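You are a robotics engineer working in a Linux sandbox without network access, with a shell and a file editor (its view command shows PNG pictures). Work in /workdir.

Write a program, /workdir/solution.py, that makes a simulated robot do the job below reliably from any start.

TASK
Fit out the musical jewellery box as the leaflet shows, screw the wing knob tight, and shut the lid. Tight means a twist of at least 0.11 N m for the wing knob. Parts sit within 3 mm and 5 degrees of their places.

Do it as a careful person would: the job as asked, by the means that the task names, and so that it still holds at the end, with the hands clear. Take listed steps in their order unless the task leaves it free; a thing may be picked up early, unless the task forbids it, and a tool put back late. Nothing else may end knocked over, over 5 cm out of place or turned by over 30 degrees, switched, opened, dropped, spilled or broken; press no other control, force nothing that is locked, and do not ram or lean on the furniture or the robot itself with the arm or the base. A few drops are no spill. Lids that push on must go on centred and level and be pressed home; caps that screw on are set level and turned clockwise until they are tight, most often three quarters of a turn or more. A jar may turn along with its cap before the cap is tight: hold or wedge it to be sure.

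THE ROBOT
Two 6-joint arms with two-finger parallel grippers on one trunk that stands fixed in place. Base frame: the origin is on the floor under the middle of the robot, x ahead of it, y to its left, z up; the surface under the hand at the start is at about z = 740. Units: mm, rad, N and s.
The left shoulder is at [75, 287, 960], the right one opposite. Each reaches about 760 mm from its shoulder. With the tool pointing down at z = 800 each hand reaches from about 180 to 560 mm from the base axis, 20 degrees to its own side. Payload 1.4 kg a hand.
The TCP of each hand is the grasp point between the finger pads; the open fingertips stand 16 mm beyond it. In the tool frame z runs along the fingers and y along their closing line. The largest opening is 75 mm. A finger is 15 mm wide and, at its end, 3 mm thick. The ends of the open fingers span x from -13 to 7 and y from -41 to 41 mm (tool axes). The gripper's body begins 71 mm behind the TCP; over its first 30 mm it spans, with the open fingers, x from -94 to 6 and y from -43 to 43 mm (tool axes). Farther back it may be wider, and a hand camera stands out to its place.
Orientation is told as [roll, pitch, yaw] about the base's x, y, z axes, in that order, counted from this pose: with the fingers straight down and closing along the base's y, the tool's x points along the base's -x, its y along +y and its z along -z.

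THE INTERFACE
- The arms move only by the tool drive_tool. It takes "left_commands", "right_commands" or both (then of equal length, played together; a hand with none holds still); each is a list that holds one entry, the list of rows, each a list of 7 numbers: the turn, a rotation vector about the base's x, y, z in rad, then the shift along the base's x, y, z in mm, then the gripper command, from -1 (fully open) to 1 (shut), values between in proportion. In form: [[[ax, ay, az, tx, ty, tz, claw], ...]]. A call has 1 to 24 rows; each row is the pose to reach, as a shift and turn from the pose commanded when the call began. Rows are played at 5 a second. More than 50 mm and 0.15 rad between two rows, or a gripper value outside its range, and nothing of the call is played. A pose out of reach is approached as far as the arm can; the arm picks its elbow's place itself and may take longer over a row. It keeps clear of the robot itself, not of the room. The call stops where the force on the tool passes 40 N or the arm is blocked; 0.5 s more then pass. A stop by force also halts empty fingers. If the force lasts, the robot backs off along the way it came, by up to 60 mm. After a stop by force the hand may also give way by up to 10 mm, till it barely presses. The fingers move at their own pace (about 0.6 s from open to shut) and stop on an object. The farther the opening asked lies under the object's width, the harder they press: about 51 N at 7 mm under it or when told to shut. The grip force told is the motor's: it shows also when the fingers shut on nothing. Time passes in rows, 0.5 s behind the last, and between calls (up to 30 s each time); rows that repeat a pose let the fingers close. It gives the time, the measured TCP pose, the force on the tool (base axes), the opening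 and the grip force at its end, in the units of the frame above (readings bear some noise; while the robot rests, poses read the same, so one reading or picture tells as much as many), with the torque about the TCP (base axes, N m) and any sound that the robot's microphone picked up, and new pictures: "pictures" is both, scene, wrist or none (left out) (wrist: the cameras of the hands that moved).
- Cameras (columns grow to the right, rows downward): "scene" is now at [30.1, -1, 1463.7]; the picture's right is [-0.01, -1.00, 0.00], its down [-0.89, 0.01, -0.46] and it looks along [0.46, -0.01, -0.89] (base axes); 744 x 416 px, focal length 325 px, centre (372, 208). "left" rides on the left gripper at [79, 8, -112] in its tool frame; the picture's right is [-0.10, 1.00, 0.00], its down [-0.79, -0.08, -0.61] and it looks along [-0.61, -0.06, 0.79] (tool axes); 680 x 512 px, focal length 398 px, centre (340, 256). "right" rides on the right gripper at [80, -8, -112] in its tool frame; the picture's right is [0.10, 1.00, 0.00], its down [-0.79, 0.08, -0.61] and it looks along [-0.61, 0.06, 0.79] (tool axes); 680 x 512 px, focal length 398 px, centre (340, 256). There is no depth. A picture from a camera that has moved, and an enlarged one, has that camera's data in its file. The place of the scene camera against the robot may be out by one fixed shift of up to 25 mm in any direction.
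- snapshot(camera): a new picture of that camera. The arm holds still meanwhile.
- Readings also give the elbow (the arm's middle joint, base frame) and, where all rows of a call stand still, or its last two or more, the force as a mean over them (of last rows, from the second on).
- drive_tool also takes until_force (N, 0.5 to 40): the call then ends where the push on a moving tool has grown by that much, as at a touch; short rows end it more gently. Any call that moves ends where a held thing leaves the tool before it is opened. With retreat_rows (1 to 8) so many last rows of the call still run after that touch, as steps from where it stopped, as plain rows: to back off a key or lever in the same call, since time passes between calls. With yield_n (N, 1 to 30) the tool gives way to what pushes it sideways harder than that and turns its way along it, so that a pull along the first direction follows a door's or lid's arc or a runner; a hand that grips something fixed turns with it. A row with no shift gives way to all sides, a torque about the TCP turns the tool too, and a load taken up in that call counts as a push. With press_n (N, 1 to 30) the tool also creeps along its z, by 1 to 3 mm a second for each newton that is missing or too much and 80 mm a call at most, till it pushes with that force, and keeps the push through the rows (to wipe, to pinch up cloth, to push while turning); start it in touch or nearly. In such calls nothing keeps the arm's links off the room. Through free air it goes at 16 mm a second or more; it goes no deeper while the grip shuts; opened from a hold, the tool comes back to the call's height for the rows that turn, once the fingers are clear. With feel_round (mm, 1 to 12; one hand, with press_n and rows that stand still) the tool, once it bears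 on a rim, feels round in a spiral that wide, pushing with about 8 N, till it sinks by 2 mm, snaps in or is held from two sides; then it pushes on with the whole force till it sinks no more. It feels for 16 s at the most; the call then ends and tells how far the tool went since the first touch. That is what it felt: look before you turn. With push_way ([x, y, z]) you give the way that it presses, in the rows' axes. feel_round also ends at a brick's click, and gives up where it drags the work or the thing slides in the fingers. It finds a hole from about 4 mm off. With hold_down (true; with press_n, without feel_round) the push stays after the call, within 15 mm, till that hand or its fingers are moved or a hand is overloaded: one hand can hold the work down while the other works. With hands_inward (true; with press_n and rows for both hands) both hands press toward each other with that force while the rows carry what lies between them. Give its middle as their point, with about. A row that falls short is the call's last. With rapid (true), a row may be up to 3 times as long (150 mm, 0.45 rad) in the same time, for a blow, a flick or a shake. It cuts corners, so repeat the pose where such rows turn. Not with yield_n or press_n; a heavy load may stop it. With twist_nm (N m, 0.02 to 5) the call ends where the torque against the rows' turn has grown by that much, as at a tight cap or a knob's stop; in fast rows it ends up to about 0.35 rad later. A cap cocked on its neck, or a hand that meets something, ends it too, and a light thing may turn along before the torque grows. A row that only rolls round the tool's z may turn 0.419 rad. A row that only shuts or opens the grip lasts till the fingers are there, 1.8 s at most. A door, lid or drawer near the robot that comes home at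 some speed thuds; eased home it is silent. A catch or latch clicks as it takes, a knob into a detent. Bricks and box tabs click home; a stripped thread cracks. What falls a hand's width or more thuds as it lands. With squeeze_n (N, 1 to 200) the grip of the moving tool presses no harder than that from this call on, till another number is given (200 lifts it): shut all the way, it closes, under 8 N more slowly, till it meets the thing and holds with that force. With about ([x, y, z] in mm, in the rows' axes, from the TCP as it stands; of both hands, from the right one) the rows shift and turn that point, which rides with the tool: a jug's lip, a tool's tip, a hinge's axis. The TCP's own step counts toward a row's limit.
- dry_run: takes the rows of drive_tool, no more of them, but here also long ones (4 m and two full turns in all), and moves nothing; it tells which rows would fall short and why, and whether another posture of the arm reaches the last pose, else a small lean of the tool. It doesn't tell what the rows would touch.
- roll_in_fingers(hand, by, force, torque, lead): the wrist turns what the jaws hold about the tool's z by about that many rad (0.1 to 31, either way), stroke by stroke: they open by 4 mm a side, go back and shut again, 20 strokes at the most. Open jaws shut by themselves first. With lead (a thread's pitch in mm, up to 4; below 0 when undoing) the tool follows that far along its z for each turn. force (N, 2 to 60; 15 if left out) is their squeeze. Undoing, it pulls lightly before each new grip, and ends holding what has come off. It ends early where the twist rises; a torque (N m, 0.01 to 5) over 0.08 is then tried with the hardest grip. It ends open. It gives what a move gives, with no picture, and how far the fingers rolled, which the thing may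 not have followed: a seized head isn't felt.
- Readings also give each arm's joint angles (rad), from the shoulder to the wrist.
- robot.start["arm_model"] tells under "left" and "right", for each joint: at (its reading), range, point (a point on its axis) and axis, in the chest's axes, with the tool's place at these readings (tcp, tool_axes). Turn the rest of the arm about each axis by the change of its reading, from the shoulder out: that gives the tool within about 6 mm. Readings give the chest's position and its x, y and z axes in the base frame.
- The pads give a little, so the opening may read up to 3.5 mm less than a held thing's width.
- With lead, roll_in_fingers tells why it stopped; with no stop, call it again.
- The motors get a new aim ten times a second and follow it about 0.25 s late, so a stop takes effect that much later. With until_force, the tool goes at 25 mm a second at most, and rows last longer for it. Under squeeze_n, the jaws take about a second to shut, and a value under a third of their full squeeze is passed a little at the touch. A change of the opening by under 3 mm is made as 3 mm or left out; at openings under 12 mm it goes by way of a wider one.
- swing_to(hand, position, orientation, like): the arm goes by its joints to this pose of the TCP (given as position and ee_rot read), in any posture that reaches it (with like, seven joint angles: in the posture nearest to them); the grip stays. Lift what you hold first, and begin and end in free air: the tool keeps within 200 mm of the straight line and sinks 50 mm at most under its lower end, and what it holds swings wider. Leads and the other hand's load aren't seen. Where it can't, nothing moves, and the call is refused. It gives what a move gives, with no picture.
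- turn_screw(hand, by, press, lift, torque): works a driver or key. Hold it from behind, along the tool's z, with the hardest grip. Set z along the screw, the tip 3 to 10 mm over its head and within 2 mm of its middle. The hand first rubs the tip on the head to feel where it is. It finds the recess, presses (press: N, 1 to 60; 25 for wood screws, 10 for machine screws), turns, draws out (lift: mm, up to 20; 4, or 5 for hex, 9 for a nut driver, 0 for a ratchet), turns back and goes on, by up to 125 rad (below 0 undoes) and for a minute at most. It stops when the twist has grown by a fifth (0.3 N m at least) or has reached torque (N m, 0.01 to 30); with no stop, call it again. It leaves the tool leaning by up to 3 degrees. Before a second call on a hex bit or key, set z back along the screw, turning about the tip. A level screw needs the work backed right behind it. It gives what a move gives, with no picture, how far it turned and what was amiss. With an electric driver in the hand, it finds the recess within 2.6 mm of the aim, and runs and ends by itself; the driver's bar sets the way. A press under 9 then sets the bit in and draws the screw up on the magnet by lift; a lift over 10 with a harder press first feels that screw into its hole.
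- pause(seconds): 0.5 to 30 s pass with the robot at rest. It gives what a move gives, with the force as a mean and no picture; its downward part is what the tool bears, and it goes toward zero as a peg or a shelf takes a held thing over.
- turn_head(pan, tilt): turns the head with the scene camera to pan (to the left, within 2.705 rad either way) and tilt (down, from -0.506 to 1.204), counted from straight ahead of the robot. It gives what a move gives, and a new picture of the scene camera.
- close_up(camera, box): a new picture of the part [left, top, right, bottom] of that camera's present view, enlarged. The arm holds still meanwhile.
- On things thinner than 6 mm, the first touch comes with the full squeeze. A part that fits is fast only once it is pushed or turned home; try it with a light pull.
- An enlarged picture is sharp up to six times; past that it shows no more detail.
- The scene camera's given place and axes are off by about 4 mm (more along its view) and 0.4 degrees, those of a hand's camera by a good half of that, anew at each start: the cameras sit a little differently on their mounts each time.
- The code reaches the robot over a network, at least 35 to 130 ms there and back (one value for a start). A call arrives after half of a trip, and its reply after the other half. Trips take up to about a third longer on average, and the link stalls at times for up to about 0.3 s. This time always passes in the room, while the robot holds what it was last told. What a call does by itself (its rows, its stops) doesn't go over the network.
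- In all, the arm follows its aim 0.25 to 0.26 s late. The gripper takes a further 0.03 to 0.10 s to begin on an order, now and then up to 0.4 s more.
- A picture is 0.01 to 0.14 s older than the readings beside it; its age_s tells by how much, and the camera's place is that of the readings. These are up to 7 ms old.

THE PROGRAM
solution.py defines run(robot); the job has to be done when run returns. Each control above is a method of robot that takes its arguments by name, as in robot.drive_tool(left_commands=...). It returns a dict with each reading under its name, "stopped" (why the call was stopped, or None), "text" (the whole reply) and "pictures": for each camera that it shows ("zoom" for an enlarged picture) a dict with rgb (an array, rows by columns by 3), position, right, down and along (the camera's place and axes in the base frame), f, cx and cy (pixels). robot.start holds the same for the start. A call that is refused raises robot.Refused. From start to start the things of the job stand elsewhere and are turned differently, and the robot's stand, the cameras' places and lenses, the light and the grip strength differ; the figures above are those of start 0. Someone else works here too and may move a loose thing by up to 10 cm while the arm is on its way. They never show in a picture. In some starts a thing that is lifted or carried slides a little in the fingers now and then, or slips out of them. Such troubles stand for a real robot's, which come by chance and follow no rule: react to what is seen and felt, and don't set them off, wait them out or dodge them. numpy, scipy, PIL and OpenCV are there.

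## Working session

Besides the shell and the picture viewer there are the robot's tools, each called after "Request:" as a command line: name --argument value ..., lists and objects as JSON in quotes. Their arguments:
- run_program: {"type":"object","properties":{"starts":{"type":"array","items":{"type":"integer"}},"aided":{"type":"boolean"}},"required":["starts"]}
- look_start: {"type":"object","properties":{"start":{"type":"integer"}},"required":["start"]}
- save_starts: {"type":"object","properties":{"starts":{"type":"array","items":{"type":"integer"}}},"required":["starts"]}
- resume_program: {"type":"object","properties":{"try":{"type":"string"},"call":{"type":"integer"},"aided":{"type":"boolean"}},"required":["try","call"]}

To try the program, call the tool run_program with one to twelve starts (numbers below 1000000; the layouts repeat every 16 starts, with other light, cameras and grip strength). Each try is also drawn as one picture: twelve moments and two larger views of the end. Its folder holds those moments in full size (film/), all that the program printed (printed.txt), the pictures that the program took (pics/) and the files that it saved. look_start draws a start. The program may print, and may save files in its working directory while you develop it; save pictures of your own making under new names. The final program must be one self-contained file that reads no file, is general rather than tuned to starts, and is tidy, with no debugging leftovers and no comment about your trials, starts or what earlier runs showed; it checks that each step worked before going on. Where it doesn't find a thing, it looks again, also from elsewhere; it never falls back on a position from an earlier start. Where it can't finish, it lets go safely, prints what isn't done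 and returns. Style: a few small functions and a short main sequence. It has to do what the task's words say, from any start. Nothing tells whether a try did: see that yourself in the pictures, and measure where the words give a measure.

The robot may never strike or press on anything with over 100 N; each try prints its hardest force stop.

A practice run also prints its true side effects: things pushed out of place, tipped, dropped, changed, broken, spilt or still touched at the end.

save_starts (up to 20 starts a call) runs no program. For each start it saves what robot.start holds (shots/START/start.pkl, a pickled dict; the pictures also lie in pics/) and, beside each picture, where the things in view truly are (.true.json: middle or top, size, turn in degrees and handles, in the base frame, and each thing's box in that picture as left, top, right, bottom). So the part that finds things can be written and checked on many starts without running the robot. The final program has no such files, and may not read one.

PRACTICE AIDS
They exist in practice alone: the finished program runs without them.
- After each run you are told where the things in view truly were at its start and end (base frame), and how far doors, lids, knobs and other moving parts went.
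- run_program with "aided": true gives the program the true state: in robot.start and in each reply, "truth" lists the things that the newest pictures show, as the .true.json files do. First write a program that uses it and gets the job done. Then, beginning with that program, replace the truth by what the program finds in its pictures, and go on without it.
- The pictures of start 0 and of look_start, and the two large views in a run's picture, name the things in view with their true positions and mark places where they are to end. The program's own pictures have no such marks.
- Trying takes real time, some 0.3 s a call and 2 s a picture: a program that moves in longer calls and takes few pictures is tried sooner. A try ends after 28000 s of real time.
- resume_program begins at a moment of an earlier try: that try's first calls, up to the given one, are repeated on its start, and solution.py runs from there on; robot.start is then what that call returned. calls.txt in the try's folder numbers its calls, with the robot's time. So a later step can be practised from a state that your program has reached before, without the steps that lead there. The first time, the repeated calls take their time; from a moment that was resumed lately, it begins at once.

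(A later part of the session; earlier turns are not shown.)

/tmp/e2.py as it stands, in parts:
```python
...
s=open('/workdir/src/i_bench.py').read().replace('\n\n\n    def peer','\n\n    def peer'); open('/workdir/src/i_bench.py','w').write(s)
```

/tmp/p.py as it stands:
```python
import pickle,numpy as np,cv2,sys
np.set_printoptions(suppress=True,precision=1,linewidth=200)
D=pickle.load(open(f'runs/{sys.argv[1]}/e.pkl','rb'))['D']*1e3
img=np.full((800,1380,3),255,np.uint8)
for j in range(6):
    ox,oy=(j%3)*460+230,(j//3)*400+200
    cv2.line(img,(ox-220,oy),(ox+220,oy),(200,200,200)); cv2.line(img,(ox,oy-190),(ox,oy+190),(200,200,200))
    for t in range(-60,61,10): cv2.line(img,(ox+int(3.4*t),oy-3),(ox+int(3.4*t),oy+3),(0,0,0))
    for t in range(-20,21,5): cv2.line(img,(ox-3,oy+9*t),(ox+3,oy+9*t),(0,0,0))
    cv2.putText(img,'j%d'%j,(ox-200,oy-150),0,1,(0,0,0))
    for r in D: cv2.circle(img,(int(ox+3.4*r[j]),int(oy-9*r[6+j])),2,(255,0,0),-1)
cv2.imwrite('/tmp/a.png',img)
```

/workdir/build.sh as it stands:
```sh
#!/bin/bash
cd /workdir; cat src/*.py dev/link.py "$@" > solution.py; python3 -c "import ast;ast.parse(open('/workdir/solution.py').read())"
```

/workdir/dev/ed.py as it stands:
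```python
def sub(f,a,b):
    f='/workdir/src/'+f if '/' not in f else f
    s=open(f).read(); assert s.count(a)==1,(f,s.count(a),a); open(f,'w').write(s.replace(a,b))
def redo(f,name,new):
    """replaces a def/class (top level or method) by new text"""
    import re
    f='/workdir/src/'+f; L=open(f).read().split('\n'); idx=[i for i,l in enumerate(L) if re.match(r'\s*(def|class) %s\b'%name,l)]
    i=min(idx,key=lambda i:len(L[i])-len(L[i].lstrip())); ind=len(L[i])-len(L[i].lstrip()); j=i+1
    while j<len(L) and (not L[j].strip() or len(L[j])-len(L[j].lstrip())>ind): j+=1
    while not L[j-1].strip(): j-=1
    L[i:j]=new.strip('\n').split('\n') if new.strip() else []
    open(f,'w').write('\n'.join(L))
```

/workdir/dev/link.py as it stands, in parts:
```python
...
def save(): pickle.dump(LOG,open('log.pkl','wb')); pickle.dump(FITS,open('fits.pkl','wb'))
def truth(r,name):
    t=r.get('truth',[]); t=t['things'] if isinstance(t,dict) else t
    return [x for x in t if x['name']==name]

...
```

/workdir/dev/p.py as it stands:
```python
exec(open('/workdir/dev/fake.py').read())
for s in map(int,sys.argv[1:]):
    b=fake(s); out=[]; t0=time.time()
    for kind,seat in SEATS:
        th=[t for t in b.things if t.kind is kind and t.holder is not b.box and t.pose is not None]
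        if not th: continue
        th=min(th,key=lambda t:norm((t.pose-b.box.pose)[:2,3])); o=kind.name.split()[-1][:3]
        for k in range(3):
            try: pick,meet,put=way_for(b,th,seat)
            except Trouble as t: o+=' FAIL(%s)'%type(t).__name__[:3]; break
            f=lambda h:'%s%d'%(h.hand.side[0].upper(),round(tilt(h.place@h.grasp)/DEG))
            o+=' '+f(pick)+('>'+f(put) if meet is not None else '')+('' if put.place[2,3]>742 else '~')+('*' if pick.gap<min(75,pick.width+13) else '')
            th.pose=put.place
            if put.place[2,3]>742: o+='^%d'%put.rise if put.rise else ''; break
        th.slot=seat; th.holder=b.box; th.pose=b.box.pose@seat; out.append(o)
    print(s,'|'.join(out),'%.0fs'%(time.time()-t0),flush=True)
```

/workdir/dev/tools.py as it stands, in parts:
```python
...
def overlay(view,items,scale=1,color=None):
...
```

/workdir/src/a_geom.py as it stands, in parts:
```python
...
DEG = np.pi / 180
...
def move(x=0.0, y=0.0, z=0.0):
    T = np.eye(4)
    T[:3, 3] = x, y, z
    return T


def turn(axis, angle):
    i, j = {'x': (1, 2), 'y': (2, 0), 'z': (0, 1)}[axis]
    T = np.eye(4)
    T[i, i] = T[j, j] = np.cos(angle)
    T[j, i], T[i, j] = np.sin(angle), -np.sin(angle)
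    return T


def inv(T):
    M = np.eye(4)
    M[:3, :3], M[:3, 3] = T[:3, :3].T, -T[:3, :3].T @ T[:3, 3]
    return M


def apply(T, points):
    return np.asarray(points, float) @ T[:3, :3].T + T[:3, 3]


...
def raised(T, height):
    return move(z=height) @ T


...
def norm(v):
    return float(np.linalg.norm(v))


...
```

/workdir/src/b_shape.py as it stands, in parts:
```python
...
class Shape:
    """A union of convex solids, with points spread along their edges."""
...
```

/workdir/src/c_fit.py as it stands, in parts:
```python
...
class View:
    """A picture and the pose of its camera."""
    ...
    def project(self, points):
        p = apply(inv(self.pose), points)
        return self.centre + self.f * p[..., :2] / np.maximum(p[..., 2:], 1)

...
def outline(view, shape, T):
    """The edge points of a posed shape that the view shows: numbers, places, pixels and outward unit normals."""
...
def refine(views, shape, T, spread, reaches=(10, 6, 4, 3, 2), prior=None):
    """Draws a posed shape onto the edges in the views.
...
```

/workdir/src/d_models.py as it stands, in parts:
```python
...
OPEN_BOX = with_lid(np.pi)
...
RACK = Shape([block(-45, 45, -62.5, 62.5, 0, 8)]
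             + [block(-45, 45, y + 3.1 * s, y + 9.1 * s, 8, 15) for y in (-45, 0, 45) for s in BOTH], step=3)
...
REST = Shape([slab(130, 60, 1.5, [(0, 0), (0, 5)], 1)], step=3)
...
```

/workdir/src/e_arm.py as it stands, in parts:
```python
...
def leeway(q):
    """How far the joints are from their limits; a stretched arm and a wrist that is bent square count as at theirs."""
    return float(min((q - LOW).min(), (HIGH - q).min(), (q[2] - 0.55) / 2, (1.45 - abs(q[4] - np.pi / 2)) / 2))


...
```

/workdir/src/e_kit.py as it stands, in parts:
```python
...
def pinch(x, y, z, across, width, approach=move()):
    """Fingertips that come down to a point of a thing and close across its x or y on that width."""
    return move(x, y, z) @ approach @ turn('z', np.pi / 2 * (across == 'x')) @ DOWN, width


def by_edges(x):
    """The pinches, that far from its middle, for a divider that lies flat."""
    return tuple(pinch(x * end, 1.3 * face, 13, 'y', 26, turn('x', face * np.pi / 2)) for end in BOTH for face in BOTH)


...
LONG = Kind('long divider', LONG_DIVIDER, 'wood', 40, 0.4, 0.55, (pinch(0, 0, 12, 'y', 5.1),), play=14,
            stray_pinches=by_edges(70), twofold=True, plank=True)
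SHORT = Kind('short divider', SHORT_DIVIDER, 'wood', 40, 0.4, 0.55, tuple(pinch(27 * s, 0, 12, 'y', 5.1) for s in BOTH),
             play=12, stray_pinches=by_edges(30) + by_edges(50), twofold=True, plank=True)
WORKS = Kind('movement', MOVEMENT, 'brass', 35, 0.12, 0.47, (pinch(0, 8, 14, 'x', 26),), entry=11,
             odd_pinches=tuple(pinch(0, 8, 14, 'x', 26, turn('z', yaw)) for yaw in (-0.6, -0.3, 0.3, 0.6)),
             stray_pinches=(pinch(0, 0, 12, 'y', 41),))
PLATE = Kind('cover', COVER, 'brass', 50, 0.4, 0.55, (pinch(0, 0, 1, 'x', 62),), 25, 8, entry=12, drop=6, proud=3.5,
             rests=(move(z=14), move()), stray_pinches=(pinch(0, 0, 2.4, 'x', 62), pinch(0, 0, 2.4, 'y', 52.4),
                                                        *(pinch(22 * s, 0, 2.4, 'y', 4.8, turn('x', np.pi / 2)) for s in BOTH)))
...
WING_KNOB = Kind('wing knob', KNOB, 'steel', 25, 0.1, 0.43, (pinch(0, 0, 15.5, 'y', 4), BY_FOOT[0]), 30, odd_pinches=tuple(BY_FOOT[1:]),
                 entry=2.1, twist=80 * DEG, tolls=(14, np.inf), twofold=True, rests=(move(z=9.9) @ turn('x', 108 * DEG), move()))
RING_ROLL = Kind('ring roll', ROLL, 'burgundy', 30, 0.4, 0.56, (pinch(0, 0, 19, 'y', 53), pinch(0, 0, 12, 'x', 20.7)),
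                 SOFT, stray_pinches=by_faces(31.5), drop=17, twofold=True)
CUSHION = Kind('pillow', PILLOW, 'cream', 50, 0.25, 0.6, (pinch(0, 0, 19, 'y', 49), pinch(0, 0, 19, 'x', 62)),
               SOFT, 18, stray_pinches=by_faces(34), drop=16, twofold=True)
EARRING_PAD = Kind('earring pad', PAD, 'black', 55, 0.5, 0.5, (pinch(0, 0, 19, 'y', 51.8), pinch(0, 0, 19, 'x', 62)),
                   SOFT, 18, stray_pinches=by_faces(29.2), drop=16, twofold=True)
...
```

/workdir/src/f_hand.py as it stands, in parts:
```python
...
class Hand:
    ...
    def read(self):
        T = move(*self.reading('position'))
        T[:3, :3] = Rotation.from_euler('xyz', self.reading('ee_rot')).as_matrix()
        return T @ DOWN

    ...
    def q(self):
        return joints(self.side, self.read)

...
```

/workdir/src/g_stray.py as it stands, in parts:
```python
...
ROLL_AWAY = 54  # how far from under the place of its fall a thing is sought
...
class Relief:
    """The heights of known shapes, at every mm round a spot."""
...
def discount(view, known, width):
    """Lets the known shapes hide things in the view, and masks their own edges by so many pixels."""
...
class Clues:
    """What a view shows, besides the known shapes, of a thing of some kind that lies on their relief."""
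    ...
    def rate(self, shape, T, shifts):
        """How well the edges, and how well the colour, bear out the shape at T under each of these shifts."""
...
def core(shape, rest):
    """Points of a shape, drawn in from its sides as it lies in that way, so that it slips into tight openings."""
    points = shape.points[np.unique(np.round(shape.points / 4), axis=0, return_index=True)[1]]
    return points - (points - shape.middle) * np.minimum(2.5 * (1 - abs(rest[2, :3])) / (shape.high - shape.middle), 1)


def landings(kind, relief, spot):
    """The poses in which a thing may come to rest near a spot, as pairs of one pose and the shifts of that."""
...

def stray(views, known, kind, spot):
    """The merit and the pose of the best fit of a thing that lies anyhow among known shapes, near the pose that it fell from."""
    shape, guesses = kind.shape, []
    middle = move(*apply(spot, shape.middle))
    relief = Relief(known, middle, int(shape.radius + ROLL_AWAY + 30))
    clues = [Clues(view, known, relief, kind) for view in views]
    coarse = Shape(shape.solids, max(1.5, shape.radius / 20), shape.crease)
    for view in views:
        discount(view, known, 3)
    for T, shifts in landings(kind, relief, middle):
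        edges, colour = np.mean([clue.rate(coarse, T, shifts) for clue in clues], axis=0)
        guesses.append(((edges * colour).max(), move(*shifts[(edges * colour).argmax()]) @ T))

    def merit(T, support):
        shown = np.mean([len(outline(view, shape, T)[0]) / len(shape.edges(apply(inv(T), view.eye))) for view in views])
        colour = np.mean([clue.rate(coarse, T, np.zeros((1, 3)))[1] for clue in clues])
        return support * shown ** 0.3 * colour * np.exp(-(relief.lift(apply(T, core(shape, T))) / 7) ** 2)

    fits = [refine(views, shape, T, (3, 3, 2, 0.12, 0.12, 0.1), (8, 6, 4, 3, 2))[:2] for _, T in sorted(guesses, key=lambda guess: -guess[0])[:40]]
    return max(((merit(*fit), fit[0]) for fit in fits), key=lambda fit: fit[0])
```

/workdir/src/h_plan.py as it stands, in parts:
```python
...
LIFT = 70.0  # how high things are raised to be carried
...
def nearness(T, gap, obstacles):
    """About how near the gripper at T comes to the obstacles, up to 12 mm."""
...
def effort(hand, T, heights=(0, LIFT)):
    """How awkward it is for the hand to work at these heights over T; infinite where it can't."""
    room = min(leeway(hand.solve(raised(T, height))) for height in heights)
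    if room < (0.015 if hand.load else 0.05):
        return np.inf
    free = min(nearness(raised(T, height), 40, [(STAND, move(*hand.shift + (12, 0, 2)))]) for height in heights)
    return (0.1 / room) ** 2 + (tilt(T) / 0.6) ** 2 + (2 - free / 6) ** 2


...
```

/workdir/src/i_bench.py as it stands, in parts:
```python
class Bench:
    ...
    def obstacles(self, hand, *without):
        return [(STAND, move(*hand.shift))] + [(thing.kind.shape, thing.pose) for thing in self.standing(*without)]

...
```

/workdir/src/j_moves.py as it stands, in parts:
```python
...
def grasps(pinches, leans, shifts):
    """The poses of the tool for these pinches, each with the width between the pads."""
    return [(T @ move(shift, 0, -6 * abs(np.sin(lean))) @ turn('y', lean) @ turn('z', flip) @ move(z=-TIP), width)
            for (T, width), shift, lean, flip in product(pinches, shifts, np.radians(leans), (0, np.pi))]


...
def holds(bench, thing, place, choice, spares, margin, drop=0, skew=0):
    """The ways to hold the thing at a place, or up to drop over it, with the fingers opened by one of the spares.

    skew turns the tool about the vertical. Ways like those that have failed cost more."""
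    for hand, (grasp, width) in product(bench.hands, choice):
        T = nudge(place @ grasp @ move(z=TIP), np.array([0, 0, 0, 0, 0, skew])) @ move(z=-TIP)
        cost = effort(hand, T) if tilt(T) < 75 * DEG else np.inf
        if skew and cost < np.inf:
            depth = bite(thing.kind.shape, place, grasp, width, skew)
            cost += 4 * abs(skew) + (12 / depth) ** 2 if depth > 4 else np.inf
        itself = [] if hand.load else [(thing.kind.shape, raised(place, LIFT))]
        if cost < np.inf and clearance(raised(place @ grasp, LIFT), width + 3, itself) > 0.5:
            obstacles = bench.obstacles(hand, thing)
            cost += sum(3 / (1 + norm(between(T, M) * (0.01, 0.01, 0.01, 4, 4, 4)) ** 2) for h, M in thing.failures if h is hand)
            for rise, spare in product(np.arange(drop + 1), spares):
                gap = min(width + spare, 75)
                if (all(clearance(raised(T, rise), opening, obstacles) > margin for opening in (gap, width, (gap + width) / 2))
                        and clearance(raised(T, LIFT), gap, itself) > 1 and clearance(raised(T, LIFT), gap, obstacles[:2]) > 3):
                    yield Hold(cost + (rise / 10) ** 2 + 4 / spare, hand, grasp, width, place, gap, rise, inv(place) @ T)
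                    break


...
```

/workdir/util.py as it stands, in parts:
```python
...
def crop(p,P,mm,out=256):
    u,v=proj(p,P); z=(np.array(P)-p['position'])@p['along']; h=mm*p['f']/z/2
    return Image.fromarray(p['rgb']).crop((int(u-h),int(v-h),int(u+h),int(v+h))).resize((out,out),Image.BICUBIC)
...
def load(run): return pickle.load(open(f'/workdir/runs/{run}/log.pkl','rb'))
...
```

```bash
cd /workdir && cat > /tmp/e1.py <<'EOF'
exec(open('/workdir/dev/ed.py').read())
sub('e_kit.py',"by_edges(30) + by_edges(50)","by_edges(20) + by_edges(42)")
sub('e_kit.py',"(pinch(0, 8, 14, 'x', 26),)","(pinch(0, 9.5, 15, 'x', 26),)")
sub('e_kit.py',"pinch(0, 8, 14, 'x', 26, turn('z', yaw))","pinch(0, 8, 15, 'x', 26, turn('z', yaw))")
sub('e_arm.py',"(q[2] - 0.55) / 2","(q[2] - 0.47) / 2.4")
sub('h_plan.py',"if room < (0.015 if hand.load else 0.05):","if room < 0.015:")
sub('j_moves.py',"if depth > 4 else np.inf","if depth > 2.5 else np.inf")
redo('g_stray.py','stray','''def stray(views, known, kind, spot):
    """The merit and the pose of the best fit of a thing that lies anyhow among known shapes, near the pose that it fell from."""
    def rated(T, support):
        shown = np.mean([len(outline(view, shape, T)[0]) / len(shape.edges(apply(inv(T), view.eye))) for view in views])
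        colour = np.mean([clue.rate(coarse, T, np.zeros((1, 3)))[1] for clue in clues])
        lift = relief.lift(apply(T, core(shape, T)))
        return support * shown ** 0.3 * colour * np.exp(-(lift / 7) ** 2), raised(T, np.clip(lift, -4, 2))

    def best_near(point):
        guesses = []
        for T, shifts in landings(kind, relief, move(*point)):
            edges, colour = np.mean([clue.rate(coarse, T, shifts) for clue in clues], axis=0)
            guesses.append(((edges * colour).max(), move(*shifts[(edges * colour).argmax()]) @ T))
        return max((rated(*refine(views, shape, T, (3, 3, 2, 0.12, 0.12, 0.1), (8, 6, 4, 3, 2))[:2])
                    for _, T in sorted(guesses, key=lambda guess: -guess[0])[:40]), key=lambda fit: fit[0])

    shape, middle = kind.shape, apply(spot, kind.shape.middle)
    relief = Relief(known, move(*middle), int(shape.radius + 2 * ROLL_AWAY + 40))
    clues = [Clues(view, known, relief, kind) for view in views]
    coarse = Shape(shape.solids, max(1.5, shape.radius / 20), shape.crease)
    for view in views:
        discount(view, known, 3)
    fit = best_near(middle)
    found = apply(fit[1], shape.middle)
    return max(fit, best_near(found), key=lambda fit: fit[0]) if abs(found - middle)[:2].max() > 0.7 * ROLL_AWAY else fit
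''')
EOF
python3 /tmp/e1.py; cat > /tmp/t.py <<'EOF'
exec(open('/workdir/dev/env.py').read())
for kind in (LONG,SHORT,WORKS,PLATE,WING_KNOB,RING_ROLL,CUSHION,EARRING_PAD):
  for k,p in enumerate(kind.pinches+kind.odd_pinches):
    o=[]
    for lean in range(-70,71,10):
        for (g,w) in grasps([p],[lean],[0])[:1]:
            a,b=[nearness(g,gap,[(kind.shape,move())]) for gap in (w+3,w+8)]
            o.append('%.1f'%b if a>0.5 else '-')
    if min([float(x) for x in o if x!='-'],default=9)<3.5: print(kind.name,k,*o)
EOF
python3 /tmp/t.py
cat > dev/st.py <<'EOF'
"""python3 dev/st.py runs/NNN/strayKKK.pkl ... : reruns stray, draws /tmp/a.png"""
exec(open('/workdir/dev/env.py').read())
KINDS={k.name:k for k in (LONG,SHORT,WORKS,PLATE,WING_KNOB,RING_ROLL,CUSHION,EARRING_PAD)}
NM={'box':'jewellery box','movement':'music movement','cover':'movement cover','pillow':'watch pillow'}
def unpack(F):
    P=F['pose']; v=View(dict(rgb=cv2.imdecode(F['rgb'],1),f=F['f'],cx=F['centre'][0]+.5,cy=F['centre'][1]+.5,position=P[:3,3],right=P[:3,0],down=P[:3,1],along=P[:3,2]))
    v.mask=np.unpackbits(F['mask'])[:v.mask.size].reshape(v.mask.shape)>0; v.blockers=[(Shape(b,50),M,m) for b,M,m in F['blockers']]; return v
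SH=[OPEN_BOX,RACK,REST]+[k.shape for k in KINDS.values()]
def shape_of(sol): return next(s for s in SH if len(s.solids)==len(sol) and s.solids[0].shape==sol[0].shape and np.allclose(s.solids[0],sol[0]))
def case(f):
    d=pickle.load(open(f,'rb')); return [unpack(v) for v in d['views']],[(shape_of(s),T) for s,T in d['known']],KINDS[d['kind']],d['spot'],d
if __name__=='__main__':
  rows=[]
  for f in sys.argv[1:]:
    views,known,kind,spot,d=case(f); t0=time.time(); m,T=stray(views,known,kind,spot)
    tr=[x for t in d['truth'] if t for x in (t['things'] if isinstance(t,dict) else t) if x['name']==NM.get(kind.name,kind.name) and norm(np.array(x['centre'][:2])-spot[:2,3])<130]
    print(f,kind.name,'%.2f (was %.2f)'%(m,d['out'][0]),apply(T,kind.shape.middle).round(),'tilt %d'%(np.arccos(T[2,2])/DEG),'%.0fs'%(time.time()-t0),sorted({(*x['centre'],x.get('tilt')) for x in tr}),flush=True)
    ims=[]
    for v in views:
        v.mask=np.ones_like(v.mask); c=v.project(apply(T,kind.shape.middle)); im=overlay(v,[(kind.shape,T)],1,(0,255,0)); ims.append(im.crop((c[0]-150,c[1]-110,c[0]+150,c[1]+110)))
    rows.append(np.hstack([np.array(i) for i in ims]+[np.zeros((220,300,3),np.uint8)]*(3-len(ims))))
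  Image.fromarray(np.vstack(rows)).save('/tmp/a.png')
EOF
python3 dev/st.py runs/053_start11/stray057.pkl runs/053_start2/stray052.pkl runs/053_start1/stray057.pkl
```

```text
short divider 1 4.0 4.0 4.0 4.0 4.0 4.0 4.0 4.0 4.0 4.0 4.0 4.0 4.0 2.4 -
movement 0 - - 1.9 4.0 4.0 4.0 4.0 4.0 4.0 4.0 4.0 4.0 4.0 4.0 4.0
movement 1 0.3 1.3 1.7 1.8 1.7 1.5 1.1 1.2 1.8 3.4 4.0 3.8 4.0 4.0 3.9
movement 2 - 1.3 2.3 2.3 2.3 2.2 2.6 3.6 4.0 4.0 4.0 4.0 4.0 4.0 4.0
movement 3 - 1.3 2.3 2.3 2.3 2.2 2.6 3.6 4.0 4.0 4.0 4.0 4.0 4.0 4.0
movement 4 0.3 1.3 1.7 1.8 1.7 1.5 1.1 1.2 1.8 3.4 4.0 3.8 4.0 4.0 3.9
wing knob 0 2.2 2.1 2.2 2.7 3.0 3.0 3.0 2.5 3.0 3.0 3.0 2.8 2.5 2.6 2.2
wing knob 1 - - - 0.7 1.3 1.9 2.3 2.4 2.3 3.0 3.9 4.0 4.0 4.0 4.0
wing knob 2 - - - 0.9 1.4 1.9 2.1 1.8 2.3 2.8 4.0 4.0 4.0 4.0 4.0
wing knob 3 - - - 0.9 1.4 1.9 2.1 1.8 2.3 2.8 4.0 4.0 4.0 4.0 4.0
runs/053_start11/stray057.pkl pillow 0.46 (was 0.26) [487. -50. 763.] tilt 0 53s [(480.0, -57.0, 763.0, 180)]
runs/053_start2/stray052.pkl movement 0.47 (was 0.47) [ 316. -204.  758.] tilt 0 21s [(311.0, -214.0, 757.0, 0)]
runs/053_start1/stray057.pkl short divider 0.40 (was 0.40) [303.  21. 756.] tilt 117 22s [(311.0, 19.0, 756.0, 118), (311.0, 50.0, 761.0, 0)]
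```

```bash
cd /workdir && cat > /tmp/e1.py <<'EOF'
exec(open('/workdir/dev/ed.py').read())
sub('j_moves.py',"""            obstacles = bench.obstacles(hand, thing)
            cost += sum(""","""            obstacles = bench.obstacles(hand, thing)
            cost += 6 * max(0, 2.3 - nearness(raised(place @ grasp, LIFT), width + 8, itself))
            cost += sum(""")
EOF
python3 /tmp/e1.py; cat > dev/_s1.py <<'EOF'
TRIES=4
def script(robot,rng,todo):
    if norm(np.array(truth(robot.start,'jewellery box')[0]['centre'][:2])-(521,61))<9: return [todo[9]],{}
    ks=sorted(rng.choice([0,1,2,3,4],2,replace=False).tolist())
    return todo[:5],{k:str(rng.choice(['lift','lift','carry','seat'])) for k in ks}
EOF
./build.sh dev/_inj.py dev/_s1.py; (timeout 560 python3 dev/p.py 0 1 2 3 4 5 6 7 > /tmp/p4.txt 2>&1 & timeout 560 python3 dev/p.py 8 9 10 11 12 13 14 15 > /tmp/p8.txt 2>&1; wait; cat /tmp/p4.txt /tmp/p8.txt)
```

```text
0 div L20|div R10|div L10|mov R0~ R10|cov L30^3|kno L10>R0~ R20|rol R20^10|rol R0^10|rol R30~ L0^10|pad R20^10|pil R20^10|pil R0^10 30s
1 div R0|div R0|div R0|mov R10|cov L0~ R20^3|kno L10>R0~ R0|rol R10^10|rol R10^10|rol R10^10|pad R0^10|pil R0^10|pil R10^10 28s
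2 div L10|div L20|div L10|mov R0~ R10|cov L20^3|kno L21>R0~ R10|rol L0^10|rol R10^10|rol R10^10|pad R0^10|pil R20^10|pil R0^10 28s
3 div R30|div R20|div R20|mov R0~ R0|cov R30^3|kno L0>R0~ R0|rol R0^10|rol R30~ R0^10|rol R20^10|pad R0^10|pil R0^10|pil R10^10 35s
4 div L20|div L20|div L10|mov R40|cov L20^3|kno L0>R0~ L30|rol L0^10|rol L30^10|rol R0~ L0^10|pad R55~ R20^10|pil R20~ L20^10|pil R20~ R30^10 48s
5 div R10|div R10|div R10|mov R0|cov L0~* R0^3|kno L0>R0~ R0|rol R0^10|rol R20~ R0^10|rol R0^10|pad R0^10|pil R0^10|pil R30~ R0^10 39s
6 div L30|div R0|div L40|mov R10|cov L0~ R10^3|kno L0>R0~ R20|rol R0~ L40^10|rol R0~ L30^10|rol R40^10|pad R10^10|pil R30^9|pil R0^10 26s
7 div L10|div L10|div L0|mov R20|cov L10^3|kno L20>R0~ R20|rol R20^10|rol R10^10|rol R10^10|pad R0^10|pil R30^10|pil R20^10 18s
8 div L0|div L0|div L10|mov R20~* R0|cov L0^3|kno R38>L40~ R0|rol R10^17|rol L30~ R30^10|rol R40^10|pad R10^10|pil R0^10|pil R0^10 73s
9 div L30|div R10|div R20|mov R0|cov L0~ R0^3|kno L10>R0~ R0|rol R10^10|rol R20~ R0^10|rol R30^10|pad R10^10|pil R0^10|pil R0^10 28s
10 div L10|div L10|div L0|mov R10~ R0|cov L10^3|kno L17>R0~ R0|rol R0^10|rol R0^10|rol R30~ L0^10|pad R0^10|pil R0^10|pil R0^10 33s
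11 div L40|div L30|div L20|mov R0~ R30|cov L40^3|kno L0>R0~ R30|rol L0^10|rol R40^10|rol R40^10|pad R10^10|pil R40^10|pil R20^10 19s
12 div R30|div R10|div R20|mov R10|cov L0~ R10^3|kno L0>R0~ R0|rol R0^10|rol R0^10|rol R10^10|pad R0^10|pil R20^9|pil R0^10 29s
13 div R0|div R0|div R0|mov R0~ R0|cov L0~ R0^3|kno L0>R0~ R0|rol R0^10|rol R0^10|rol R0^10|pad R20^10|pil R20^10|pil R0^10 36s
14 div L30|div R20|div R20|mov R10~ R10|cov L0~ R10^3|kno L10>R0~ R0|rol R0^10|rol R30^10|rol R0^10|pad R40~ R0^10|pil R10^10|pil R10^10 31s
15 div R40|div R20|div R30|mov R10~ R20|cov L0~ R20^3|kno L0>R0~ R20|rol R20^10|rol R30^10|rol R30~ R10^10|pad R10^10|pil R20^9|pil R50~ R10^10 34s
```

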